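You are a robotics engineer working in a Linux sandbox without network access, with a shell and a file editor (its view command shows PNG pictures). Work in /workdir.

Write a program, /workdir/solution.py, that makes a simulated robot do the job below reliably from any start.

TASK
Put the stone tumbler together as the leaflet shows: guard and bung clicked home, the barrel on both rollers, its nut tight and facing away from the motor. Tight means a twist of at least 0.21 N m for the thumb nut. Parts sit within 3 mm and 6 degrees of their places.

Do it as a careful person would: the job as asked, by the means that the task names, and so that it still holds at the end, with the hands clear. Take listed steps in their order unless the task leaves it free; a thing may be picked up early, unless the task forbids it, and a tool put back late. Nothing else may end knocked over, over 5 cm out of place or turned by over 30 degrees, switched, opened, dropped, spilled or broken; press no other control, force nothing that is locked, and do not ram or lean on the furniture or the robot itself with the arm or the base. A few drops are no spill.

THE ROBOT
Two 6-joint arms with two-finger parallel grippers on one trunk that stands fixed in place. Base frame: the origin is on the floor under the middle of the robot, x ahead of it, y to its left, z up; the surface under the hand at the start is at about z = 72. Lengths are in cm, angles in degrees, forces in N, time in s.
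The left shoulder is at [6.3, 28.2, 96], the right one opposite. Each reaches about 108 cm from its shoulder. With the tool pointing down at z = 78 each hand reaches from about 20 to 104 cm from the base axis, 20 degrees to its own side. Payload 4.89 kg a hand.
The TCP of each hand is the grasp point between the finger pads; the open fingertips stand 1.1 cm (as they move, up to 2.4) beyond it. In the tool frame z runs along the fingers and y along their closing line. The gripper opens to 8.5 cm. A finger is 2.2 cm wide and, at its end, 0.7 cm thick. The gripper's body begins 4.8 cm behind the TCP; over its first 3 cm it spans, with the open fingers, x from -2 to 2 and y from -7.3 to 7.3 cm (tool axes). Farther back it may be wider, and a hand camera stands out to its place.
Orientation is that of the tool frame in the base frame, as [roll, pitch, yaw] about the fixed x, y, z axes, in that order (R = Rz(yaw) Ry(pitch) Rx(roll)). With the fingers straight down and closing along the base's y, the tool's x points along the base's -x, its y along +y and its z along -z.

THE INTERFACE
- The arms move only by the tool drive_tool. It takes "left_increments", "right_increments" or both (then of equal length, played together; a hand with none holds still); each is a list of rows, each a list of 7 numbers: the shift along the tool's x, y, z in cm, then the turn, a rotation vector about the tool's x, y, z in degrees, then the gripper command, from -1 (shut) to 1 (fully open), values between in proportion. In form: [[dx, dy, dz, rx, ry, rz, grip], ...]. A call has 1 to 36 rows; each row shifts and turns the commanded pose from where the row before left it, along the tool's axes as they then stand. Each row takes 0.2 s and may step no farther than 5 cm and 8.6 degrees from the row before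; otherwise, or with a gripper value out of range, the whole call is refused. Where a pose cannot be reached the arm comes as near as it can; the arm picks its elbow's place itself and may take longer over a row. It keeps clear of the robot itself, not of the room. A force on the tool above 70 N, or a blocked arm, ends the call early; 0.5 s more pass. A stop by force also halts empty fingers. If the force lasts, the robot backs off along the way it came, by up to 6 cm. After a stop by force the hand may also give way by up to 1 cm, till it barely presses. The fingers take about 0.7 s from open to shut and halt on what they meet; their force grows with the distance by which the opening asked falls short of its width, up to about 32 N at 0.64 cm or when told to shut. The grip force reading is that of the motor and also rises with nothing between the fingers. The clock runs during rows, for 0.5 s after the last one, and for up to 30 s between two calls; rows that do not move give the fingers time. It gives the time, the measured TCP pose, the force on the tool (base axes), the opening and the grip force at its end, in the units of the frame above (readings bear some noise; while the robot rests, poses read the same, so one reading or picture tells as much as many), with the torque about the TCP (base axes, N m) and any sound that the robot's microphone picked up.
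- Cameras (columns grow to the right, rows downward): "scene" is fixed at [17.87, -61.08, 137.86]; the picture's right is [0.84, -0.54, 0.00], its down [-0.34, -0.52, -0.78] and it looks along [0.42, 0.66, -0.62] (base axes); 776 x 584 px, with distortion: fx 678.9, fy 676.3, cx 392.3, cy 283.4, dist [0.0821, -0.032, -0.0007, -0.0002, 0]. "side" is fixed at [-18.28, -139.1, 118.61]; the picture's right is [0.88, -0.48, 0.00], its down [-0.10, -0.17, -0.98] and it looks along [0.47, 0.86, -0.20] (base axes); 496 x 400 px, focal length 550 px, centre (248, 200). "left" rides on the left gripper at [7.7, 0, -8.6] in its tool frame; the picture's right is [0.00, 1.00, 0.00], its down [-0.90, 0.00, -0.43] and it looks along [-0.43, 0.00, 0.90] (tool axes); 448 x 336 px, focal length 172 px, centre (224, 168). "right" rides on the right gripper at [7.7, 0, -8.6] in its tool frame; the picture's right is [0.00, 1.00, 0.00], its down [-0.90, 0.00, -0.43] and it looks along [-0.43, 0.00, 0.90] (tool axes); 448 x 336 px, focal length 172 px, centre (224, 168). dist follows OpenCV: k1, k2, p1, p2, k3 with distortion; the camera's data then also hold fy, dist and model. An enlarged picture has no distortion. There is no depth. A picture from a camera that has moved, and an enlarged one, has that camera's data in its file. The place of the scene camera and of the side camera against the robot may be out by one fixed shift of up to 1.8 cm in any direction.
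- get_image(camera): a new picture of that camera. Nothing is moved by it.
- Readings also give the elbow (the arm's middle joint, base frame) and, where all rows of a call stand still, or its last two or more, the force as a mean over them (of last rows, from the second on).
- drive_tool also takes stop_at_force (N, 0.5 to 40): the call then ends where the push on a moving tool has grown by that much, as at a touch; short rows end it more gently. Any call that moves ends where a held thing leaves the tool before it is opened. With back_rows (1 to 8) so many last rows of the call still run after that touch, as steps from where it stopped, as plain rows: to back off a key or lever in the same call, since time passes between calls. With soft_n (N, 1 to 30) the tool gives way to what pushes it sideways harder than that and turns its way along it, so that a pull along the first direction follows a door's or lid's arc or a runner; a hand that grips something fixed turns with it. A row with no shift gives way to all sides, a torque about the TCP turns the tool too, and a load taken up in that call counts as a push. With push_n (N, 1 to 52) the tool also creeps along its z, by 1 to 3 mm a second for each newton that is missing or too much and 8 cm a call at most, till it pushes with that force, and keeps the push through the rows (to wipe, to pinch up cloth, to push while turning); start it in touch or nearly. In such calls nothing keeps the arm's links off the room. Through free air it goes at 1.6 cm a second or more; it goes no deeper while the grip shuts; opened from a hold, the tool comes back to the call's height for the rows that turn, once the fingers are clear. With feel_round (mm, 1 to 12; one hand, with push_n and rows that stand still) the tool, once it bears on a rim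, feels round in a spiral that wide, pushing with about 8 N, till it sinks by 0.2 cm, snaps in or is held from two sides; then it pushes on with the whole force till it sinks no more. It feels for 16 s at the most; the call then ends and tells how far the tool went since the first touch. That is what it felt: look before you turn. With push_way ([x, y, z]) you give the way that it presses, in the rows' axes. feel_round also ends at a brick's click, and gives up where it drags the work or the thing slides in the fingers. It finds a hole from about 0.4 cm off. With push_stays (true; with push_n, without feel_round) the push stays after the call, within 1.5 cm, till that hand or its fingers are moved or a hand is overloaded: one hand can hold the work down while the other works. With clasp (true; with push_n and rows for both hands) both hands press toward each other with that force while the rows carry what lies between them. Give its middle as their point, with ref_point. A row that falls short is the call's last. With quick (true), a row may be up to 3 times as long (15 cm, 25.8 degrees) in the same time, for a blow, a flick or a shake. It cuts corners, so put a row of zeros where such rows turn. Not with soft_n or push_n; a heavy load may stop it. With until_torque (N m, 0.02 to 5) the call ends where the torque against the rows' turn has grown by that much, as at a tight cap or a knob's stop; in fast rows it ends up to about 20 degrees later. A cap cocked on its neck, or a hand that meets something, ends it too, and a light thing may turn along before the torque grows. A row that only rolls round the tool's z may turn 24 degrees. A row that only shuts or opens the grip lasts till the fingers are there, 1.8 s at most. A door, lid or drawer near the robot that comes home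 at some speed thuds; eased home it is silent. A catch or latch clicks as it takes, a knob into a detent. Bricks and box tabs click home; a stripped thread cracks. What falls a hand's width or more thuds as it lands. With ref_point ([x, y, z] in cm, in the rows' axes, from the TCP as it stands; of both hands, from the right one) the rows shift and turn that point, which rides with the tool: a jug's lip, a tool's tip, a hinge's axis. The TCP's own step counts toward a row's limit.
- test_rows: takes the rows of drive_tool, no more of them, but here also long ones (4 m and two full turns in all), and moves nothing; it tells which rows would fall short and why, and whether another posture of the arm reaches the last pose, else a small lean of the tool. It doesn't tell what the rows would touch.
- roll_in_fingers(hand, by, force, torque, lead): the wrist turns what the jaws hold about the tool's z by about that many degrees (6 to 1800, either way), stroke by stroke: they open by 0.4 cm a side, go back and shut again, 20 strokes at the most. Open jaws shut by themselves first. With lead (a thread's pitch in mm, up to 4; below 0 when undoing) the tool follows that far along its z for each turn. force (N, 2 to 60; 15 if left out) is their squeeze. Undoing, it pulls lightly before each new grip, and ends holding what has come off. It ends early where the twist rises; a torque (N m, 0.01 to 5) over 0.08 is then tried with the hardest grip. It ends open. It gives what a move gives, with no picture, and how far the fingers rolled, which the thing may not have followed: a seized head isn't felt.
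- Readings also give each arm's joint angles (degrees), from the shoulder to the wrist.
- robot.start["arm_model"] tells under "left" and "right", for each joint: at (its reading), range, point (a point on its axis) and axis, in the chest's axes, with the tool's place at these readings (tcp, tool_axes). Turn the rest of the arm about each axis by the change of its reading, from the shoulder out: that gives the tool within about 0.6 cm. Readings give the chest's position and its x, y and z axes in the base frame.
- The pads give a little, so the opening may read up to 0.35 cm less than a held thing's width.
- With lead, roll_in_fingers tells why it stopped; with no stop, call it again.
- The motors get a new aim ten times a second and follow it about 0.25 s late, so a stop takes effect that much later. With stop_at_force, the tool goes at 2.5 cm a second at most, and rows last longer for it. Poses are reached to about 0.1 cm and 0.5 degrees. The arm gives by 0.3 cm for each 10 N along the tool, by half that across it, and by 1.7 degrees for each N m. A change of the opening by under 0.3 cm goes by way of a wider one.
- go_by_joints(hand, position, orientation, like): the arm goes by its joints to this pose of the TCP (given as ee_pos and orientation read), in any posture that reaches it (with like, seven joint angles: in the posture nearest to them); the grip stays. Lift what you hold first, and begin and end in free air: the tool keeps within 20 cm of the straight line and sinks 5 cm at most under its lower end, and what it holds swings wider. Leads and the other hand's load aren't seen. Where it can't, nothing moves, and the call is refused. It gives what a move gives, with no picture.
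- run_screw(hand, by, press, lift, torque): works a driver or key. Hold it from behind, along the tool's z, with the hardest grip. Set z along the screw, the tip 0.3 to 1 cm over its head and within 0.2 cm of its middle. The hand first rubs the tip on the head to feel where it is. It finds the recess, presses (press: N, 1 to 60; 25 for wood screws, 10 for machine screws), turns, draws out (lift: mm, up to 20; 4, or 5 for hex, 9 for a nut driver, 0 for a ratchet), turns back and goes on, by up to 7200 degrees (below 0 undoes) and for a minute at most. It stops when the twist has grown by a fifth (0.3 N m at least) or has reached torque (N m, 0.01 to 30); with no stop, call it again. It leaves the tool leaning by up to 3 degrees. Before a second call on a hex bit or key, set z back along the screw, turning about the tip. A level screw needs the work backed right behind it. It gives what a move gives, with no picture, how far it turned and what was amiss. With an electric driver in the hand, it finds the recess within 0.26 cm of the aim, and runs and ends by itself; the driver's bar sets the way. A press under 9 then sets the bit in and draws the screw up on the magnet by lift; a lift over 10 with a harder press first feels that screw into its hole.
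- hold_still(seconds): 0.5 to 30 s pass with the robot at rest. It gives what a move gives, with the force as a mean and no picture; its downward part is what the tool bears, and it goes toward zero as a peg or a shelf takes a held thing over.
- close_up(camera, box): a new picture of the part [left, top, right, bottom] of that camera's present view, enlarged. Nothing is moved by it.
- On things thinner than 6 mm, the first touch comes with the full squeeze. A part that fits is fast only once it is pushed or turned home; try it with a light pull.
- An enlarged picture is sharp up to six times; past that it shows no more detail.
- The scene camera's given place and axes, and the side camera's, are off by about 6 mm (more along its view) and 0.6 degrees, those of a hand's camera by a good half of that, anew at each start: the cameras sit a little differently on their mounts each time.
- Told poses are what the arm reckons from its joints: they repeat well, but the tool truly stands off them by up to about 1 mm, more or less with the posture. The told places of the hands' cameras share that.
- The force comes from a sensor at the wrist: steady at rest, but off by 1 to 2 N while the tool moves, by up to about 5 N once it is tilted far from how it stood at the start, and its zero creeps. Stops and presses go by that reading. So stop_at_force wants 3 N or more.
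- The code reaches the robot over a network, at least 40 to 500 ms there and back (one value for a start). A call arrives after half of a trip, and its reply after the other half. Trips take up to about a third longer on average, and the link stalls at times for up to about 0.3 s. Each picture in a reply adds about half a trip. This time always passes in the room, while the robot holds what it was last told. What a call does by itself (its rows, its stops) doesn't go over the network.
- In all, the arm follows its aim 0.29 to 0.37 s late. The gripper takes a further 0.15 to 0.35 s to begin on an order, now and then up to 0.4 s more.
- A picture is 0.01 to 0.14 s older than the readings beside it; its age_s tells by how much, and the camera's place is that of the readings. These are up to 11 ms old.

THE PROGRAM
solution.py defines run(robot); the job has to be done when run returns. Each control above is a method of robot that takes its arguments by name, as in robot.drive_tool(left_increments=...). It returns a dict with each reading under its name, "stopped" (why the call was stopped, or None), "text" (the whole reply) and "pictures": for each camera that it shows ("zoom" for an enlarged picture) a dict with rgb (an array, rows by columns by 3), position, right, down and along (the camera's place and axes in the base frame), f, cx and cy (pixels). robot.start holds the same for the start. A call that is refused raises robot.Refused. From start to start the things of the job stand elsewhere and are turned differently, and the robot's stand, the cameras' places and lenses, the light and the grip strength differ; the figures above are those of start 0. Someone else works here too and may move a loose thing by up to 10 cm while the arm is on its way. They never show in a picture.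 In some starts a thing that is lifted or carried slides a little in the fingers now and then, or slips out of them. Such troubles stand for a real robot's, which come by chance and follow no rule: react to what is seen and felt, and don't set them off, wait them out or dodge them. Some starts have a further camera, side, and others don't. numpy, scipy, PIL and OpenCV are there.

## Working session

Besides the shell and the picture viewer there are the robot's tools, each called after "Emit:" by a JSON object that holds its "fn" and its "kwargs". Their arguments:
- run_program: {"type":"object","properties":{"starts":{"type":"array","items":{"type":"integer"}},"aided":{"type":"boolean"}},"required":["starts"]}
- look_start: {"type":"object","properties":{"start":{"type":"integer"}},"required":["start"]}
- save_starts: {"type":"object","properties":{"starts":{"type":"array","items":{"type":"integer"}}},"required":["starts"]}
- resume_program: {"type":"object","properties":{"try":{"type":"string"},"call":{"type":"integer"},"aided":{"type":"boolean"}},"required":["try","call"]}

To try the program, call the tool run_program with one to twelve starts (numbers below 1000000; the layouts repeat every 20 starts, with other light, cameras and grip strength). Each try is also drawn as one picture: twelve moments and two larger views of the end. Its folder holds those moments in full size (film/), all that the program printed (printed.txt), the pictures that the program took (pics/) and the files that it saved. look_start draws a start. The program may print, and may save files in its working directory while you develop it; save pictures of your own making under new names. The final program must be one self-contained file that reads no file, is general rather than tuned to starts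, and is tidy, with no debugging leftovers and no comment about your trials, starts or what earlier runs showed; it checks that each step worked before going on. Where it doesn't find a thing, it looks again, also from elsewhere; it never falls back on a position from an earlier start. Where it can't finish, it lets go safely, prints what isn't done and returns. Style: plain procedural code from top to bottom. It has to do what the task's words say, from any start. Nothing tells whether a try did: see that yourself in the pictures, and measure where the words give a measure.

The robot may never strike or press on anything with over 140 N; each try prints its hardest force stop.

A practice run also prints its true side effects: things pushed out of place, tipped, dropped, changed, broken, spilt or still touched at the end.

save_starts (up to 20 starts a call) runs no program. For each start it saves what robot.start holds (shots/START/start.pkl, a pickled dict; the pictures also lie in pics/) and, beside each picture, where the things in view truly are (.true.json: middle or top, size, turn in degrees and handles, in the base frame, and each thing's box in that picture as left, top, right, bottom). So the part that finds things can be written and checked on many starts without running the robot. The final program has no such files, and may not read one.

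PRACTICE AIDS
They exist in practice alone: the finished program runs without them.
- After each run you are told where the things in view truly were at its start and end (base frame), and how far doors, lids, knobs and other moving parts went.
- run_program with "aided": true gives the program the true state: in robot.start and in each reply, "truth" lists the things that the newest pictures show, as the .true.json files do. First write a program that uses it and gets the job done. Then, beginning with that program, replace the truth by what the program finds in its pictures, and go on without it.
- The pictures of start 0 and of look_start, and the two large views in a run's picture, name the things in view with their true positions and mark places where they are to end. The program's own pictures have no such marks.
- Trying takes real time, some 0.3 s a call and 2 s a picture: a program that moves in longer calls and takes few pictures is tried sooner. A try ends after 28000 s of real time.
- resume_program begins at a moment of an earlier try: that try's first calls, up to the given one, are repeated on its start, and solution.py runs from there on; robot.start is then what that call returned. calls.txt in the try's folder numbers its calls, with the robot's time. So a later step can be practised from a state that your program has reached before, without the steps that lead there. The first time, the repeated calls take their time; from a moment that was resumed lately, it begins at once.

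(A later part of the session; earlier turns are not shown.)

```bash
cd /workdir; cat w/src/d_vision.py w/src/e_finding.py
```

```text
# ---------------------------------------------------------------- pictures

def as_view(hand, picture):
    axes = Rotation.from_matrix(np.array([picture["right"], picture["down"], picture["along"]]).T).as_matrix()
    tones = cv2.GaussianBlur(np.sqrt(picture["rgb"].astype(np.float32) / 255), (0, 0), 0.9)
    return {"hand": hand, "rgb": picture["rgb"], "tones": tones, "told": (vec(*picture["position"]), axes),
            "f": picture["f"], "centre": vec(picture["cx"], picture["cy"]) - 0.5,
            "tool": tool(hand), "opening": opening(hand)}


def camera(view):
    """The camera's pose, with the measured error of its mount."""
    return compose(view["told"], state["mount_error"][view["hand"]])


def project(view, points):
    seen = local(camera(view), points)
    return view["centre"] + view["f"] * seen[..., :2] / np.maximum(seen[..., 2:], 0.1)


def look(hand, centre, radius):
    """An enlarged picture of a ball round a point."""
    wide = dict(state["wide_view"][hand], told=compose(tool(hand), state["mount"][hand]))
    height, width = wide["rgb"].shape[:2]
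    around = np.vstack([EYE, -EYE]) @ camera(wide)[1].T
    pixels = project(wide, centre + radius * around)
    low, high = pixels.min(0), pixels.max(0)
    zoom = np.clip(min(vec(width, height) / (high - low)), 1.05, 6.0)
    half = vec(width, height) / zoom / 2
    middle = np.clip((low + high) / 2, half, vec(width, height) - half)
    box = [int(round(value)) for value in (*(middle - half), *(middle + half))]
    return as_view(hand, state["robot"].close_up(camera=hand, box=box)["pictures"]["zoom"])


def viewpoint(hand, target, distance, rotation, aside=0.0):
    """The tool pose that has the target at a distance, so many degrees from the camera's axis, away from the fingers."""
    eye, axes = state["mount"][hand]
    return target - rotation @ (eye + distance * axes @ turn(x=aside)[:, 2]), rotation


def visible_edges(form, pose, view, others=()):
    """The edge points that a view shows: their places, pixels and normals in the picture."""
    eye = camera(view)[0]
    own_eye = local(pose, eye)
    edges = [form["edges"]]
    for radius, z0, z1 in form["outlines"]:
        spread = np.arccos(min(1.0, radius / max(np.hypot(*own_eye[:2]), 1e-6)))
        for a in np.arctan2(own_eye[1], own_eye[0]) + vec(-spread, spread)[:2 if spread > 0.5 else 0]:
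            x, y = radius * np.cos(a), radius * np.sin(a)
            edges.append(line((x, y, z0), (x, y, z1), 6 + int(2 * (z1 - z0))))
    edges = np.vstack(edges)
    points = pose[0] + edges[:, :3] @ pose[1].T
    pixels = project(view, points)
    along = project(view, points + 0.01 * edges[:, 3:] @ pose[1].T) - pixels
    length = np.linalg.norm(along, axis=1)
    height, width = view["rgb"].shape[:2]
    shown = (pixels > 3).all(1) & (pixels < (width - 4, height - 4)).all(1) & (length > 0.25 * np.median(length))
    for solids, where in [(form["solids"], pose), (finger_solids(view["opening"]), view["tool"]), *others]:
        shown &= ~hidden(solids, local(where, points), local(where, eye))
    return points[shown], pixels[shown], along[shown][:, ::-1] * (1, -1) / length[shown, None]


def pixels_per_cm(view, point):
    return view["f"] / max(local(camera(view), point)[2], 1.0)


def sample(image, pixels):
    pixels = pixels.astype(np.float32)
    return cv2.remap(image, pixels[..., 0], pixels[..., 1], cv2.INTER_LINEAR, borderMode=cv2.BORDER_REPLICATE)


def edge_offsets(view, pixels, normals, reach):
    """How far along its normal the picture's edge lies from each pixel, and how clear it is (0 to 1)."""
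    steps = np.arange(-reach - 1, reach + 1.01, 0.5)
    across = pixels[:, None] + steps[None, :, None] * normals[:, None]
    sideways = (normals[:, ::-1] * (1, -1))[:, None]
    profile = sum(sample(view["tones"], across + k * sideways) for k in (-2, -1, 0, 1, 2)) / 5
    slope = np.linalg.norm(profile[:, 2:] - profile[:, :-2], axis=2)
    before, here, after = slope[:, :-2], slope[:, 1:-1], slope[:, 2:]
    steps = steps[2:-2]
    merit = np.minimum(here, 0.08) * np.exp(-0.5 * (steps / (0.6 * reach)) ** 2) * ((here >= before) & (here > after))
    best = np.arange(len(pixels)), merit.argmax(1)
    bend = np.minimum(before[best] - 2 * here[best] + after[best], -1e-9)
    offsets = steps[best[1]] + np.clip(0.25 * (before[best] - after[best]) / bend, -0.5, 0.5)
    return offsets, np.clip((here[best] - 0.008) / 0.025, 0, 1) * (merit[best] > 0)


def search(form, poses, shifts, view, step, others=()):
    """Of all poses and shifts, the pose whose edges agree best with the picture's, and its score."""
    dx, dy = (cv2.Sobel(view["tones"], cv2.CV_32F, *order, scale=1 / 8) for order in ((1, 0), (0, 1)))
    xx, yy, xy = (dx * dx).sum(2), (dy * dy).sum(2), (dx * dy).sum(2)
    field = np.dstack([xx - yy, 2 * xy]) / (xx + yy + 0.025 ** 2)[..., None]
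    field = cv2.GaussianBlur(field, (0, 0), max(0.5, 0.5 * step * pixels_per_cm(view, poses[0][0])))
    field[[0, -1]] = field[:, [0, -1]] = 0
    best = poses[0], -1.0
    for pose in poses:
        points, _, normals = visible_edges(form, pose, view, others)
        if len(points) < 12:
            continue
        wanted = np.c_[normals[:, 0] ** 2 - normals[:, 1] ** 2, 2 * normals[:, 0] * normals[:, 1]]
        scores = (sample(field, project(view, points[None] + shifts[:, None])) * wanted).sum(2).mean(1)
        if scores.max() > best[1]:
            best = shifted(pose, shifts[scores.argmax()]), float(scores.max())
    return best


def grid(step, *spans):
    """Shifts on a grid; each span is the vector out to which it goes, both ways."""
    shifts = np.zeros((1, 3))
    for span in spans:
        count = int(np.ceil(np.linalg.norm(span) / step))
        shifts = (shifts[:, None] + np.linspace(-1, 1, 2 * count + 1)[None, :, None] * span).reshape(-1, 3)
    return shifts


def fit(form, pose, views, leeway, axes=EYE, reach=0.25, others=(), mount_leeway=None):
    """Fits a shape's edges to the pictures. Gives the pose and the share of edge points that agree.

    leeway is how far the pose is expected to be off: three shifts and three turns, in the given axes.
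    With mount_leeway the error of the camera's mount is fitted too.
    """
    hand = views[0]["hand"]
    stiffness = 1 / np.maximum(np.r_[leeway, mount_leeway or np.zeros(6)], 1e-6) ** 2
    total, agreeing = np.zeros(12), 0.0
    for narrowing in (1, 1, 0.7, 0.5, 0.5, 0.35, 0.35, 0.35):
        slopes, gaps, weights, scales = [], [], [], []
        for view in views:
            points, pixels, normals = visible_edges(form, pose, view, others)
            if len(points) == 0:
                continue
            eye, lens = camera(view)
            seen = (points - eye) @ lens
            zoom = view["f"] / seen[:, 2]
            offsets, clear = edge_offsets(view, pixels, normals, max(2.5, reach * narrowing * np.median(zoom)))
            pull = np.c_[normals, -(normals * seen[:, :2]).sum(1) / seen[:, 2]]
            world = pull @ lens.T
            slopes.append(np.c_[world @ axes, np.radians(np.cross(points - pose[0], world)) @ axes,
                                -pull, -np.radians(np.cross(seen, pull))])
            gaps.append(offsets / zoom)
            weights.append(clear)
            scales.append(np.maximum(0.25 * reach * narrowing, 0.7 / zoom))
        if sum(map(len, gaps)) < 12:
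            return pose, 0.0
        slopes, gaps, weights, scales = map(np.concatenate, (slopes, gaps, weights, scales))
        change = np.zeros(12)
        for _ in range(5):
            trust = weights / (1 + ((gaps - slopes @ change) / scales) ** 2) / (5 * scales) ** 2
            change = np.linalg.solve(slopes.T @ (slopes * trust[:, None]) + np.diag(stiffness),
                                     slopes.T @ (trust * gaps) - stiffness * total)
        total += change
        pose = pose[0] + axes @ change[:3], turn(*axes @ change[3:6]) @ pose[1]
        if mount_leeway:
            state["mount_error"][hand] = compose(state["mount_error"][hand], (change[6:9], turn(*change[9:])))
        agreeing = np.mean((weights > 0.3) & (abs(gaps - slopes @ change) < np.maximum(0.045, 1.5 * scales)))
    return pose, float(agreeing)


# ---------------------------------------------------------------- finding things

# A colour is given against the table's, as bounds on the logarithms of red over green, green over blue and green.
WOOD = (-0.06, 0.15), (-0.06, 0.25), (-1.2, 0.6)
DARK = (-0.3, -0.07), (-0.3, -0.07), (-2, -0.3)
# Each thing's colour, with the height and the radius of the patch that has it.
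PATCHES = {"frame": (((-2, -0.28), (-2, -0.2), (-2, 2)), 3.0, 6.5),
           "barrel": (((0.28, 2), (-0.4, 0.22), (-3, 1)), 5.0, 4.0),
           "guard": (((0.15, 2), (0.26, 2), (-2, 2)), 3.5, 2.0),
           "lid": (((-0.3, -0.08), (-0.3, -0.08), (0.2, 2)), 1.2, 3.8),
           "nut": (((-0.15, 0.3), (0.3, 2), (-1, 2)), 1.2, 1.3),
           "bung": (DARK, 1.0, 3.4),
           **dict.fromkeys(ROLLERS, (DARK, 2.5, 1.0)),
           **dict.fromkeys(BLOCKS, (((-0.24, -0.055), (-0.16, 0.08), (-0.4, 2)), 1.6, 1.1))}
# The ways in which each part may rest, the usual one first, with the span of yaws that look different.
RESTS = {"barrel": [(EYE, 1), (turn(y=90), 360)], "lid": [(EYE, 1)], "bung": [(EYE, 1), (turn(y=145.4), 360)],
         "nut": [(EYE, 1), (turn(y=90), 360), (turn(y=180), 1)],
         "guard": [(rotation, 360) for rotation in (EYE, turn(x=90), turn(x=-90), turn(y=90), turn(y=-90))],
         **dict.fromkeys(ROLLERS, [(turn(y=90), 180)]),
         **dict.fromkeys(BLOCKS, [(EYE, 180), (turn(x=90), 360), (turn(y=90), 360), (turn(x=180), 180)])}
CELL = 0.4
GROUND = np.dstack(np.meshgrid(np.arange(18, 116, CELL), np.arange(-60, 76, CELL), TABLE_Z, indexing="ij"))


def tints(view):
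    logs = np.log(cv2.GaussianBlur(view["rgb"].astype(np.float32), (0, 0), 1.0) + 4)
    return np.dstack([logs[..., 0] - logs[..., 1], logs[..., 1] - logs[..., 2], logs[..., 1]])


def coloured(view, bounds):
    """Marks the pixels whose colour lies within the bounds."""
    low, high = np.array(bounds).T + state["table_tint"][view["hand"]]
    found = tints(view)
    return ((found > low) & (found < high)).all(2).astype(np.float32)


def screens(*but):
    """All known things, as what may hide something."""
    return [(FORMS[name]["solids"], pose) for name, pose in state["poses"].items() if name not in but]


def colour_map(bounds, height, views, others=()):
    """For each cell of the ground, the share of the views that show the colour at a height, off the other things."""
    ground = GROUND + height * UP
    votes, looks = np.zeros((2, *ground.shape[:2]), np.float32)
    for view in views:
        pixels, eye = project(view, ground), camera(view)[0]
        shown = ((pixels > 0) & (pixels < vec(*view["rgb"].shape[1::-1]) - 1)).all(2)
        shown[shown] = ~hidden(finger_solids(view["opening"]), local(view["tool"], ground[shown]),
                               local(view["tool"], eye), -0.3)
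        suits = shown & (sample(coloured(view, bounds), pixels) > 0.5)
        behind = eye + (ground - eye) * (eye[2] - TABLE_Z) / (eye[2] - TABLE_Z - height)
        for solids, where in others:
            suits[suits] = ~hidden(solids, local(where, behind[suits]), local(where, eye), -0.4)
        weight = shown / np.sum((ground - eye) ** 2, 2) ** 3
        votes, looks = votes + suits * weight, looks + weight
    return (votes / np.maximum(looks, 1e-20)).astype(np.float32)


def by_socket(points, within):
    """Which of the points lie over or by a socket. The sockets look much like blocks."""
    return np.linalg.norm(local(state["poses"]["frame"], points)[..., None, :2] - SOCKETS, axis=-1).min(-1) < within


def likely_places(name, views, may_be_on=("cradle",)):
    """The places whose colour suits a thing and that no other known thing explains, the best first."""
    bounds, height, radius = PATCHES[name]
    disc = cv2.getStructuringElement(cv2.MORPH_ELLIPSE, (2 * round(radius / CELL) + 1,) * 2).astype(np.float32)
    scores = cv2.filter2D(colour_map(bounds, height, views, screens(name, *may_be_on)), -1, disc / disc.sum())
    if name in ROLLERS:
        scores = scores * cv2.GaussianBlur(scores, (0, 0), 4 / CELL) * 4
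    corner = state["poses"]["walls"][0]
    scores *= (GROUND[..., 0] > state["table_edge"] + 1) & (GROUND[..., :2] < corner[:2] - 2).all(2)
    scores = cv2.GaussianBlur(scores, (0, 0), 1.5) * np.clip((GROUND[..., 1] + 62) / 18, 0, 1)
    if name in BLOCKS:
        scores = np.where(by_socket(GROUND, 2.5), np.minimum(scores, 0.2), scores)
    places = []
    while scores.max() > 0.15 and len(places) < 8:
        places.append(GROUND[np.unravel_index(scores.argmax(), scores.shape)])
        scores[np.linalg.norm(GROUND - places[-1], axis=2) < max(3.0, 1.8 * radius)] = 0
    return places


def find_walls(views):
    """The table ends where its colour does; ahead and to the left there are walls."""
    wood = colour_map(WOOD, 0, views)
    xs, ys = GROUND[:, 0, 0], GROUND[0, :, 1]
    ahead = wood[:, (ys > -50) & (ys < 50)].mean(1) > 0.25
    aside = wood[(xs > 40) & (xs < 80)].mean(0) > 0.5
    state["poses"]["walls"] = vec(xs[ahead].max(), ys[aside].max(), TABLE_Z), EYE
    state["table_edge"] = xs[ahead].min()


def find_leaflet(views):
    """The leaflet stands behind the frame; its front edge and sides are where the table's colour ends."""
    guess = state["poses"]["frame"][0] + vec(16, 0, 0)
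    view = min(views, key=lambda view: np.linalg.norm(project(view, guess) - vec(*view["rgb"].shape[1::-1]) / 2))
    wood = cv2.GaussianBlur(cv2.morphologyEx(coloured(view, WOOD), cv2.MORPH_OPEN, np.ones((5, 5))), (0, 0), 1.0)
    poses = [(guess, turn(z=angle) @ turn(y=LEAFLET_LEAN)) for angle in range(-8, 9)]
    pose, score = search(LEAFLET, poses, grid(0.4, vec(8, 0, 0), vec(0, 18, 0)), dict(view, tones=np.dstack([wood] * 3)), 0.4)
    note("leaflet", pose[0], heading(pose[1][:, 1]) - 90, score)
    if score > 0.25:
        state["poses"]["leaflet"] = pose


def overview():
    """Pictures of the whole table from above."""
    views = []
    stations = [(42, 114, 0), (58, 113, -3), (72, 110, -10)]
    for hand, y, row in (("right", -32, stations), ("left", 0, stations), ("left", 32, stations[::-1])):
        for x, z, lean in row:
            travel(hand, (vec(x, y, z), turn(y=lean) @ DOWN))
            height, width = state["wide_view"][hand]["rgb"].shape[:2]
            box = [round(0.19 * width), 0, round(0.81 * width), round(0.62 * height)]
            views.append(as_view(hand, state["robot"].close_up(camera=hand, box=box)["pictures"]["zoom"]))
    return views


def vantage(hand, target, distance, yaw, lean):
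    """A tool pose in reach from which the camera sees a target, turned as little as may be from the yaw; or None."""
    for more in (0, 30, -30, 60, -60, 90, -90, 135, -135):
        pose = viewpoint(hand, target, distance, turn(z=yaw + more) @ turn(y=lean) @ DOWN, 11)
        if reaches(hand, pose) and clearance(placed(pose, hand_skin(opening(hand)))) > 1.5 and can_go(hand, pose):
            return pose
    return None


def hover(place, distance, hands=HANDS):
    """Brings a camera over a place, and tells whose it is."""
    for hand in sorted(hands, key=lambda hand: (hand == "left") == (place[1] < -8)):
        for lean in (0, -15, -30):
            pose = vantage(hand, place, distance, 0, lean)
            if pose:
                travel(hand, pose)
                return hand
    return None


def frame_for(hand):
    """The frame's pose, at the table's height as this arm reckons it."""
    position, rotation = state["poses"]["frame"]
    return vec(*position[:2], state["table"][hand]), rotation


def move_frame(pose):
    """Sets the frame's pose, and carries along the parts that sit in it."""
    state["poses"]["frame"] = pose
    for name in state["fitted"]:
        state["poses"][name] = compose(pose, PLACES[name])


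def locate_frame(slack, spin):
    """Measures the frame with its blocks from above, within a shift and a turn of where it was. Tells whether it is there."""
    middle = placed(state["poses"]["frame"], vec(0, ROLLER_Y, RIM_Z))
    hand = hover(middle, 28 + slack)
    if hand is None:
        return False
    spots = [PLACES[name][0] for name in BLOCKS if name in state["fitted"]]
    form = shape(FRAME["solids"] + [solid + np.repeat(spot, 2) for spot in spots for solid in BLOCK["solids"]],
                 [FRAME["edges"]] + [BLOCK["edges"] + np.r_[spot, 0, 0, 0] for spot in spots])
    frame, others, view = frame_for(hand), screens("frame", *BLOCKS), look(hand, middle, 9.5 + slack)
    step = 0.08 + 0.025 * slack
    poses = [(frame[0], turn(z=angle) @ frame[1]) for angle in np.arange(-spin, spin, 8 * step)]
    pose, _ = search(form, poses, grid(step, slack * EYE[0], slack * EYE[1]), view, step, others)
    pose, share = fit(form, pose, [view], [1, 1, slack > 2, 0, 0, 3], others=others, reach=0.3)
    note("frame located", pose[0] - frame[0], turn_between(frame[1], pose[1]), share, show=(form, pose, view))
    if share > 0.45:
        move_frame((vec(*pose[0][:2], frame[0][2]), pose[1]))
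    return share > 0.45


def find_frame(views):
    for place in likely_places("frame", views, state["fitted"])[:3]:
        move_frame((place + vec(0, 4, 0), EYE))
        if locate_frame(5.0, 24):
            return True
    return False


def calibrate(hand):
    """Measures how the hand's camera really sits, and where the frame is for this arm, from the sockets."""
    frame = state["poses"]["frame"]
    far, middle, near = (placed(frame, vec(0, y, RIM_Z)) for y in (SOCKETS[0][1], ROLLER_Y, SOCKETS[2][1]))
    views, marks = [], []
    for target, radius, distance, yaw, lean in ((middle, 10.5, 28, 0, 0), (far, 5.5, 19, 0, 0), (near, 5.5, 18, 0, 0),
                                                (near, 5.5, 18, 90, 0), (near, 5.5, 24, 40, -28),
                                                (near, 5.5, 18, -90, 0), (near, 5.5, 22, -60, 28)):
        pose = vantage(hand, target, distance, yaw, lean)
        if pose is None:
            continue
        travel(hand, pose)
        view = look(hand, target, radius)
        heights = [shifted(frame, shift) for shift in grid(0.3, 1.5 * UP)]
        pose, _ = search(FRAME, heights, grid(0.1, vec(2, 0, 0), vec(0, 2, 0)), view, 0.1)
        pose, share = fit(FRAME, pose, [view], [1, 1, 1, 0.5, 0.5, 1], reach=0.2)
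        note("calibration view", pose[0] - frame[0], share)
        if share > 0.5:
            points, pixels, _ = visible_edges(FRAME, pose, view)
            views.append(view)
            marks.append((local(pose, points), pixels))
    if len(views) < 4:
        raise Trouble(f"the {hand} camera does not make out the sockets")

    def misses(x):
        state["mount_error"][hand] = x[:3], turn(*x[3:6])
        pose = frame[0] + x[6:9], turn(z=x[9]) @ frame[1]
        return np.concatenate([(project(view, placed(pose, points)) - pixels).ravel() / pixels_per_cm(view, near)
                               for view, (points, pixels) in zip(views, marks)] + [0.1 * x[:6]])

    x = least_squares(misses, np.zeros(10)).x
    misses(x)
    pose, share = fit(FRAME, (frame[0] + x[6:9], turn(z=x[9]) @ frame[1]), views, [1, 1, 1, 0, 0, 3],
                      reach=0.2, mount_leeway=[0.5] * 6)
    note("calibrated", hand, pose[0], heading(pose[1][:, 0]), share, state["mount_error"][hand][0])
    state["poses"]["frame"], state["table"][hand] = pose, pose[0][2]


def sight_frame(view, slack):
    """Corrects the frame's place by the sockets that a view shows. Tells whether the view bears that place out."""
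    frame, others = frame_for(view["hand"]), screens("frame")
    if len(visible_edges(FRAME, frame, view, others)[0]) < 30:
        return True
    starts = frame, search(FRAME, [frame], grid(0.05, slack * EYE[0], slack * EYE[1]), view, 0.05, others)[0]
    near, far = (fit(FRAME, start, [view], [0.2, 0.2, 0, 0, 0, 0], others=others) for start in starts)
    pose, share = far if far[1] > near[1] + 0.08 else near
    note("frame", pose[0] - frame[0], share, show=(FRAME, pose, view))
    if share > 0.5:
        state["poses"]["frame"] = pose
    return share > 0.35


def resting_poses(form, rest, place):
    """The poses, for all yaws, in which a shape rests in one way with its middle over a place."""
    rotation, span = rest
    origin = -vec(*(rotation @ form["middle"])[:2], (form["skin"] @ rotation[2]).min())
    return [(place + turn(z=yaw) @ origin, turn(z=yaw) @ rotation) for yaw in np.arange(0, span, min(6, 18 / form["radius"]))]


def outline_of(name):
    """Both rollers are matched without the gear."""
    return PLAIN if name in ROLLERS else FORMS[name]


def levelled(axis):
    """The orientation of a round part that lies along an axis, with its y level and its x downward."""
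    level = np.cross(UP, axis) / np.linalg.norm(np.cross(UP, axis))
    return np.c_[np.cross(level, axis), level, axis]


def as_roller(name, pose, views):
    """A roller's pose with any gear at +z, or None if it is the other roller."""
    ends = [(pose[0], levelled(way * pose[1][:, 2])) for way in (1, -1)]
    shares = [fit(GEAR, end, views, [0.05] * 3 + [0] * 3)[1] for end in ends]
    note("gear", vec(*shares))
    return ends[np.argmax(shares)] if (max(shares) > 0.28) == (name == "geared roller") else None


def match(name, view, poses, slack):
    """The pose of a part that lies about as one of the poses has it, or None if the picture does not show that."""
    form, others = outline_of(name), screens(name, "cradle")
    step = 0.08 + 0.04 * slack
    pose, score = search(form, poses, grid(step, slack * EYE[0], slack * EYE[1]), view, step, others)
    turns = name in BLOCKS + ["guard"] or abs(pose[1][2, 2]) < 0.95
    pose, share = fit(form, pose, [view], [1, 1, 0.03, 0, 0, 5 * turns], others=others)
    note("match", name, pose[0], wrapped(heading(pose[1][:, 1]) - 90), score, share, show=(form, pose, view))
    return pose if score > 0.12 and share > 0.55 else None


def match_anyhow(name, views, place, slack):
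    """The pose of a part that may have toppled, lean or lie on something, from two views; or None."""
    form, others = outline_of(name), screens(name, "cradle", "frame")
    step = 0.08 + 0.04 * slack
    leans = grid(2, vec(0, 30, 0)) if name in ROLLERS else grid(10, vec(30, 0, 0), vec(0, 30, 0))
    ray = camera(views[0])[0] - place - PATCHES[name][1] * UP
    ray /= ray[2]
    by_frame = distance_to(FRAME["solids"], local(state["poses"]["frame"], place[None]))[0] < 4
    options = []
    for rest, lift in product(RESTS[name], (0, DECK_Z, 5.6, 9.5) if by_frame else (0, 2.0)):
        poses = resting_poses(form, rest, place + lift * ray)
        flat, _ = search(form, poses, grid(step, slack * EYE[0], slack * EYE[1]), views[0], step)
        if lift in (0, DECK_Z):
            pose, share = fit(form, flat, views, [1, 1, 0.03, 0, 0, 5 * (rest[1] > 1)], others=others)
            options.append((share, share, pose))
        middle, yaw = placed(flat, form["middle"]), flat[1] @ rest[0].T
        tilts = [yaw @ turn(*lean) @ yaw.T for lean in leans]
        pose, _ = search(form, [(middle + tilt @ (flat[0] - middle), tilt @ flat[1]) for tilt in tilts],
                         np.outer(np.arange(-min(lift, 2), 3, step), ray), views[1], step)
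        pose, _ = fit(form, pose, views, [1, 1, 1, 10, 10, 10], others=others, reach=0.5)
        pose, share = fit(form, pose, views, [1, 1, 1, 10, 10, 10], others=others)
        options.append((share - 0.08, share, pose))
    _, share, pose = max(options, key=lambda option: option[0])
    note("anyhow", name, placed(pose, form["middle"]), angle_between(pose[1][:, 2], UP), vec(*[option[1] for option in options]),
         show=(form, pose, views[0]))
    note("  second", show=(form, pose, views[1]))
    if name not in BLOCKS + ["guard"] and abs(pose[1][2, 2]) < 0.97:
        pose = pose[0], levelled(pose[1][:, 2])
    return pose if share > (0.72 if name in BLOCKS and by_socket(placed(pose, form["middle"]), 1.5) else 0.58) else None


def still_there(hand, name, slack):
    """Measures a part again where it was. Tells whether it is still there."""
    view = look(hand, middle_of(name), FORMS[name]["radius"] + slack)
    pose = match(name, view, [state["poses"][name]], slack)
    state["poses"][name] = pose or state["poses"][name]
    return bool(pose)


def middle_of_patch(name, view, place):
    """The middle of the patch of a part's colour that lies nearest to a place."""
    cells = GROUND[colour_map(*PATCHES[name][:2], [view], screens(name, "cradle", "frame")) > 0.5]
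    for radius in (1.5, 1, 1, 1):
        near = cells[np.linalg.norm(cells - place, axis=1) < radius * FORMS[name]["radius"]]
        place = near.mean(0) if len(near) else place
    return place


def examine(hand, name, place, anyhow):
    """The pose of a part at about a place under the hand's camera, or None. It may lie anyhow, or only as usual."""
    form, slack = outline_of(name), 4.0 if name in ROLLERS else 2.0
    if anyhow:
        place = middle_of_patch(name, look(hand, place, form["radius"] + 8), place)
    place = vec(*place[:2], state["table"][hand])
    middle = place + PATCHES[name][1] * UP
    views = [look(hand, middle, form["radius"] + slack + 0.5 + anyhow)]
    behind_motor = local(state["poses"]["frame"], place)[1] > 11
    aside = anyhow and vantage(hand, middle + 3 * UP, 26 + form["radius"], -70 if behind_motor else 70, -20)
    if aside:
        travel(hand, aside)
        views.append(look(hand, middle + 3 * UP, form["radius"] + slack + 3))
        pose = match_anyhow(name, views, place, slack)
    else:
        pose = match(name, views[0], resting_poses(form, RESTS[name][0], place + (name in ROLLERS) * 1.37 * UP), slack)
    return as_roller(name, pose, views) if pose and name in ROLLERS else pose


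def find(name, views, anyhow=False):
    """Examines the likely places that the views show. Tells whether the part was found."""
    for place in likely_places(name, views, ("cradle", "frame") if anyhow else ("cradle",)):
        hand = hover(place, 28 + outline_of(name)["radius"])
        pose = hand and examine(hand, name, place, anyhow)
        if pose:
            state["poses"][name] = pose
            return True
    return False


def look_for(name):
    """Looks for a part again, however it lies: round where it last was, then over the whole table."""
    if name in state["poses"]:
        place = vec(*middle_of(name)[:2], TABLE_Z)
        del state["poses"][name]
        hand = hover(place, 36)
        if hand and find(name, [look(hand, place, 18)], True):
            return
    if not find(name, overview(), True):
        raise Trouble(f"the {name} is not to be seen")


def survey():
    """Finds the table, the frame, the leaflet and the parts, and calibrates both cameras."""
    views = overview()
    for hand in HANDS:
        seen = np.vstack([tints(view).reshape(-1, 3)[::7] for view in views if view["hand"] == hand])
        state["table_tint"][hand] = np.median(seen, axis=0)
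    find_walls(views)
    if not find_frame(views) and not find_frame(overview()):
        raise Trouble("the frame is not to be seen")
    find_leaflet(views)
    for hand in HANDS[::-1]:
        calibrate(hand)
    for name in PARTS:
        find(name, views)
    if all(name in state["poses"] for name in ROLLERS):
        (first, axes), (second, _) = (state["poses"][name] for name in ROLLERS)
        state["poses"]["cradle"] = vec(*(first + second)[:2] / 2, TABLE_Z), turn(z=heading(axes[:, 1]))
```

```bash
cd /workdir; cat w/src/f_handling.py w/src/g_steps.py
```

```text
# ---------------------------------------------------------------- picking up

# How much wider than a part the fingers come down, and the room that they then want: at ease, with care, and squeezing in.
SPARES = (1.8, 0.3), (1.0, 0.17), (0.7, -0.25)
# Where a part may be pinched with a tilted hand: the height on its axis, axes whose y is the closing line, and the width.
PINCHES = {"barrel": [(10.3, EYE, 7.78)], "bung": [(0.95, EYE, 7.76)], "lid": [(2.4, EYE, 3.56)],
           "nut": [(1.4, EYE, 2.9), (0.6, EYE, 2.9)], "guard": [(3.5, turn(z=90), 6.2), (4.4, EYE, 2.9)],
           **dict.fromkeys(BLOCKS, [(1.6, turn(z=90), 2.4), (1.6, EYE, 1.6), (1.325, turn(x=90), 2.65)]),
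           **dict.fromkeys(ROLLERS, [(along, turn(z=about), 2.2 if abs(along) < 6 else 0.8)
                                     for along in (-7.8, -5, 0, 5, 7.8) for about in (-24, 0, 24)])}


def grips(name):
    """The tool poses, in a part's axes, in which it may be held, each with the width between the fingers."""
    if name in BLOCKS:
        return [((vec(0, 0, 1.1 + fingertip(width)), turn(z=yaw) @ DOWN), width)
                for yaw, width in ((90, 2.4), (-90, 2.4), (0, 1.6), (180, 1.6))]
    if name in ROLLERS:
        return [((vec(0.8 - fingertip(2.2), 0, 0), turn(y=90) @ turn(z=yaw)), 2.2) for yaw in (0, 180)]
    if name == "guard":
        return [((vec(0, -0.26, 5.05 + fingertip(1.6)), turn(z=yaw) @ DOWN), 1.6) for yaw in (90, -90)]
    aside, tips, width = {"barrel": (-4.05, 6.4, 0.9), "bung": (0, 1.17, 1.8), "lid": (0, 1.3, 3.56), "nut": (0, 0.45, 2.9)}[name]
    return [(compose((np.zeros(3), turn(z=yaw)), (vec(0, aside, tips + fingertip(width)), DOWN)), width)
            for yaw in range(0, 360, 15)]


def tilted_grips(name):
    """Grips from all round a part's closing lines, for a part that has toppled or is hemmed in."""
    return [(ahead((height * UP, axes @ turn(z=half) @ DOWN @ turn(y=tilt)), depth - fingertip(width)), width)
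            for height, axes, width in PINCHES[name] for half in (0, 180)
            for tilt in range(-180, 180, 15) for depth in (0.9, 0.45, 0.1, -0.3) if depth > 0.2 or name not in ROLLERS]


def off_table(pose, width, table):
    """Tells whether the hand keeps off the table: the fingers just, and the rest well."""
    points = hand_skin(width)
    return (placed(pose, points)[:, 2] - np.where(points[:, 2] < -3, 1.2, 0.15)).min() > table


def landing(name, in_hand, width):
    """The tool pose that sets a held part on the origin as nearly upright as may be, and by how much it then leans.

    From a lean of 20 degrees each part falls onto its foot.
    """
    upright = in_hand[1] @ RESTS[name][0][0][2]
    tilt = heading((-upright[2], upright[0]))
    leans = (0, 10, 20, 45, 145) if name == "bung" else (0, 10, 20, 90, 110, 180)
    if abs(upright[1]) > 0.7:
        tilt, leans = 90, [90]
    for lean in leans:
        rotation = DOWN @ turn(y=tilt - np.copysign(lean, tilt))
        points = placed(in_hand, FORMS[name]["skin"]) @ rotation.T
        pose = -vec(*points.mean(0)[:2], points[:, 2].min()), rotation
        if rotation[2, 2] < -0.3 and off_table(pose, width, -0.3):
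            return pose, lean
    return None, None


def choose_grip(name, hands, candidates, spares, goal=None):
    """The hand, grip and width that leave the most room at the part and at its goal, and the opening; or None."""
    ends = [state["poses"][name]] + ([goal] if goal else [])
    options = []
    for grip, width in candidates:
        tools = [compose(end, grip) for end in ends]
        if tools[0][1][2, 2] > -0.3 or not off_table(tools[0], width, min(state["table"].values()) - 0.1):
            continue
        lean = landing(name, inverse(grip), width)[1]
        if lean is None or width > 1 and distance_to(FORMS[name]["solids"], placed(grip, hand_skin(width + 0.3))).min() < 0:
            continue
        aside, _, out = local(grip, FORMS[name]["middle"])
        missed = sum(np.linalg.norm(turn_between(tools[0][1], axes)) < 10 for axes in state["missed"])
        merit = 0.1 * width + 0.4 * (fingertip(width) - out) - 0.04 * abs(aside) - tools[0][1][2, 2] - lean / 45 - 0.3 * missed
        for rank, hand in enumerate(hands):
            if all(reaches(hand, pose) and reaches(hand, ahead(pose, -12)) for pose in tools):
                strain = max(abs(arm_at(hand, pose)["roll"]) for pose in tools) / 1000
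                options.append((merit - strain - 0.3 * rank, hand, grip, width, tools))
    for spare, wanted in spares:
        roomy = []
        for merit, hand, grip, width, tools in options:
            wide = min(width + spare, 8.5)
            room = min(clearance(placed(pose, hand_skin(wide)), [name]) for pose in tools)
            if room > wanted:
                roomy.append((merit + min(room, 1.0) * (1 if room > 0.1 else 4), hand, grip, width, wide))
        for _, hand, grip, width, wide in sorted(roomy, key=lambda option: -option[0])[:20]:
            pose = compose(ends[0], grip)
            if can_go(hand, ahead(pose, -12), pose):
                return hand, grip, width, wide
    return None


def pick_up(name, hand, grip, width, wide):
    """Takes a part and lifts it, looking again on the way down. Tells whether it has it."""
    set_opening(hand, max(wide, 6.0))
    travel(hand, ahead(compose(state["poses"][name], grip), -12))
    if not still_there(hand, name, 1.0):
        return False
    move(hand, ahead(compose(state["poses"][name], grip), -5))
    if not still_there(hand, name, 0.4):
        return False
    pose = compose(state["poses"][name], grip)
    set_opening(hand, wide)
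    move(hand, ahead(pose, -5))
    if feel_to(hand, pose, 6.0, 0.5) < 0.4:
        move(hand, pose, exact=True)
        set_opening(hand, 0)
        note("gripped", name, opening(hand), width, state["readings"][hand + "_finger_force"], angle_between(pose[1][:, 2], -UP))
        if -0.4 < opening(hand) - width < 0.35:
            state["held"][hand] = name, compose(inverse(tool(hand)), state["poses"][name])
            move(hand, shifted(tool(hand), 3 * UP), pace=1.0)
            return True
    state["missed"].append(pose[1])
    let_go(hand, wide)
    return False


def held_pose(form, pose, views, level):
    """The simplest of these that the pictures bear out: the part has stayed, slid out, slid anyhow, or swung."""
    pads, axes = ahead(views[0]["tool"], 1.7)
    x, y, z = axes.T
    swings = [(pads + swing @ (pose[0] - pads), swing @ pose[1]) for swing in (turn(*y * a) for a in range(-30, 31, 3))]
    anyhow = grid(0.1, 1.4 * x, 0.1 * y, 1.4 * z)
    options = []
    for doubt, poses, shifts, leeway in ((0.0, [pose], grid(0.1), [0.3, 0.3, 0, 0.3, 0.3, 0.3]),
                                         (0.03, [pose], grid(0.1, 1.6 * z), [0.04, 0.3, 0.3, 0.3, 0.3, 0.3]),
                                         (0.06, [pose], anyhow, [0.3, 0.3, 0.3, 0.3, 0.3, 0.3]),
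                                         (0.12, swings, anyhow, [0.3, 0.3, 0.3, 0.5, 5, 0.5]))[2 * level:]:
        for start in [pose] + [search(form, poses, shifts, view, 0.1)[0] for view in views]:
            found, share = fit(form, start, views, leeway, axes)
            options.append((share - doubt, share, found))
    note("options", vec(*[option[1] for option in options]))
    return max(options, key=lambda option: option[0])[:0:-1]


def measure_held(hand):
    """Advances by 2.5 cm and measures how the part sits between the fingers, against two backgrounds."""
    name = state["held"][hand][0]
    form = FORMS[name]
    first = look(hand, middle_of(name), form["radius"] + 1.0)
    move(hand, ahead(tool(hand), 2.5), pace=1.5)
    first.update(told=compose(tool(hand), compose(inverse(first["tool"]), first["told"])), tool=tool(hand))
    views = [look(hand, middle_of(name), form["radius"] + 1.0), first]
    pose, share = held_pose(form, state["poses"][name], views, tool(hand)[1][2, 2] > -0.5)
    note("held", name, local(tool(hand), pose[0]) - state["held"][hand][1][0], state["held"][hand][1][1] @ turn_between(state["poses"][name][1], pose[1]), share,
         show=(form, pose, views[0]))
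    if share < 0.45:
        raise Trouble(f"the {name} is not to be made out between the fingers")
    state["poses"][name] = pose
    state["held"][hand] = name, compose(inverse(tool(hand)), pose)


def tool_for(hand, pose):
    """The tool pose that puts the held part at a pose."""
    return compose(pose, inverse(state["held"][hand][1]))


def free_places(name, hand):
    """Places on the table that both hands reach, by the room round them and their nearness."""
    places = GROUND[::5, ::5].reshape(-1, 3)
    room = np.min([distance_to(solids, local(where, places + UP)) for solids, where in screens(name)]
                  + [places[:, 0] - max(state["table_edge"], 25), places[:, 1] + 52], axis=0)
    wish = np.minimum(room - FORMS[name]["radius"], 8) - 0.02 * np.linalg.norm(places - tool(hand)[0], axis=1)
    for index in np.argsort(-wish):
        if room[index] > min(FORMS[name]["radius"], 5) + 2 and all(
                reaches(either, (places[index] + lift * UP, DOWN)) for either in HANDS for lift in (3, 20)):
            yield vec(*places[index, :2], state["table"][hand])


def set_down(hand):
    """Stands the held part on a free place, as nearly upright as the grip allows."""
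    name, in_hand = state["held"][hand]
    width = round(opening(hand), 1)
    over_origin = landing(name, in_hand, width)[0] or (vec(0, 0, 4), DOWN)
    points = np.vstack([hand_skin(width + 1.8), placed(in_hand, FORMS[name]["skin"])])
    for place in free_places(name, hand):
        for yaw in (0, 45, -45, 90, -90, 135, -135):
            pose = compose((place, turn(z=yaw)), over_origin)
            if (all(reaches(hand, near) for near in (pose, ahead(pose, -6), shifted(pose, 16 * UP)))
                    and clearance(placed(pose, points), [name]) > 1.5
                    and clearance(arm_at(hand, pose)["joints"], [name], 7.0) > 6.5
                    and can_go(hand, shifted(pose, 2.5 * UP), pose, ahead(pose, -6))):
                travel(hand, shifted(pose, 2.5 * UP))
                feel_to(hand, shifted(pose, -0.5 * UP), 3.5, 0.12)
                note("set down", name, tool(hand)[0] - pose[0], angle_between(pose[1][:, 2], -UP), yaw)
                let_go(hand, width + 1.8)
                return
    raise Trouble(f"there is no free place for the {name}")


def put_aside(name):
    """Moves a part to a free place, righting it if it has toppled. Tells whether there was room to grip it."""
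    choice = choose_grip(name, HANDS, grips(name), SPARES[:2]) or choose_grip(name, HANDS, tilted_grips(name), SPARES)
    if choice and pick_up(name, *choice):
        set_down(choice[0])
    if choice:
        look_for(name)
    return bool(choice)


def loose_parts_by(form, pose, within):
    """The loose parts that lie within a distance of a shape, the nearest first."""
    gaps = {name: distance_to(form["solids"], local(pose, placed(state["poses"][name], FORMS[name]["skin"]))).min()
            for name in PARTS if name in state["poses"] and name not in state["fitted"]}
    return [name for name in sorted(gaps, key=gaps.get) if gaps[name] < within]


def fetch(name, hands, goal=None):
    """Picks a part up in a grip that suits its goal, if need be by way of a free place. Tells with which hand."""
    state["missed"] = []
    if name not in state["poses"]:
        look_for(name)
    for _ in range(8):
        choice = choose_grip(name, hands, grips(name), SPARES[:2], goal)
        if choice and pick_up(name, *choice):
            return choice[0]
        if choice:
            look_for(name)
        elif not put_aside(name):
            if not any(put_aside(other) for other in loose_parts_by(FORMS[name], state["poses"][name], 7) if other != name):
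                raise Trouble(f"there is no room to grip the {name}")
    raise Trouble(f"the {name} could not be picked up")


# ---------------------------------------------------------------- the parts that go in from above

def place_of(name, hand="left"):
    return compose(frame_for(hand), PLACES[name])


def line_up(name, height, radius):
    """Fetches a part and holds it over its place. Gives the hand and the tool pose that has the part home."""
    hand = fetch(name, HANDS, place_of(name))
    travel(hand, shifted(tool_for(hand, place_of(name, hand)), (height + 2.5) * UP))
    measure_held(hand)
    if not sight_frame(look(hand, place_of(name, hand)[0] + 0.7 * UP, radius), 0.4):
        raise Trouble("the frame is not where it was")
    return hand, tool_for(hand, place_of(name, hand))


def short_of(hand, home):
    return -local(home, tool(hand)[0])[2]


def feel_home(hand, home, push, pace=0.1, spiral=4):
    """Feels the held part into its place, searching round where it meets a rim. Tells whether it got there."""
    for _ in range(3):
        feel_to(hand, ahead(tool(hand), short_of(hand, home) + 0.5), 4.0, pace)
        note("lowered", local(home, tool(hand)[0]))
        for options in ({"push_n": 5}, {"push_n": push, "feel_round": spiral}):
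            if short_of(hand, home) > 0.35:
                drive(hand, still(5), **options)
                note("felt", options, local(home, tool(hand)[0]))
        if short_of(hand, home) <= 0.35:
            return True
    return False


def click_home(hand, home):
    """Feels the held part into its place and presses harder and harder till it clicks. Tells whether it is fast."""
    clicks = state["clicks"]
    if not feel_home(hand, home, 8) and state["clicks"] == clicks:
        return False
    for options in ({"push_n": 8}, {"push_n": 12}, {"push_n": 12, "feel_round": 3}, {"push_n": 20}):
        if state["clicks"] == clicks:
            drive(hand, still(6), **options)
    return state["clicks"] > clicks or holds_fast(hand)


def holds_fast(hand):
    """Tells whether the held part resists a light pull."""
    drive(hand, still(5), push_n=1)
    return feel_to(hand, ahead(tool(hand), -0.6), 3.5, 0.05) > 0.2


def check_seat(hand, name):
    """Lets go of a part and looks whether it sits in its place."""
    let_go(hand, opening(hand) + 1.5, 3)
    set_opening(hand, 6.5)
    back_off(hand, 6)
    state["poses"][name], views = place_of(name, hand), []
    for yaw in (60, -60, None):
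        views.append(look(hand, middle_of(name), FORMS[name]["radius"] + 1.5))
        sight_frame(views[-1], 0.4)
        place = place_of(name, hand)
        pose, share = fit(FORMS[name], place, views, [0.3, 0.3, 0.1, 1, 1, 1], others=screens(name), reach=0.4)
        note("seat", name, pose[0] - place[0], turn_between(place[1], pose[1]), share, show=(FORMS[name], pose, views[-1]))
        if share > 0.55 and np.linalg.norm(pose[0] - place[0]) < 0.26:
            return
        aside = yaw and vantage(hand, middle_of(name), 24, yaw, -10)
        if aside:
            travel(hand, aside)
    raise Trouble(f"the {name} does not sit in its place")


def fit_block(name):
    hand, home = line_up(name, 4.8, 2.8)
    move(hand, shifted(home, 1.1 * UP), exact=True)
    if not feel_home(hand, home, 10, 0.08):
        raise Trouble(f"{name} does not go into its socket")
    drive(hand, still(6), push_n=10)
    check_seat(hand, name)


def fit_roller(name):
    """The later work pushes toward the motor, so the geared roller is laid a little short of its place."""
    hand, home = line_up(name, 6.0, 10)
    home = shifted(home, -0.08 * (name == "geared roller") * state["poses"]["frame"][1][:, 1])
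    move(hand, shifted(home, 2.5 * UP), exact=True)
    if not feel_home(hand, home, 6):
        raise Trouble(f"the {name} does not go into its bearings")
    check_seat(hand, name)


def fit_guard(name):
    """The guard ends close by the motor, so it keeps off it till it is past the motor's top."""
    hand, home = line_up(name, 8.3, 7)
    off_motor = -state["poses"]["frame"][1][:, 1]
    home = shifted(home, 0.08 * off_motor)
    move(hand, shifted(home, 7.2 * UP + 0.3 * off_motor), exact=True)
    if feel_to(hand, shifted(home, 5.5 * UP + 0.3 * off_motor), 4.0, 0.15) < 0.4:
        move(hand, shifted(home, 5.5 * UP), exact=True)
    if not click_home(hand, home):
        raise Trouble("the guard does not click home")
    check_seat(hand, name)
```

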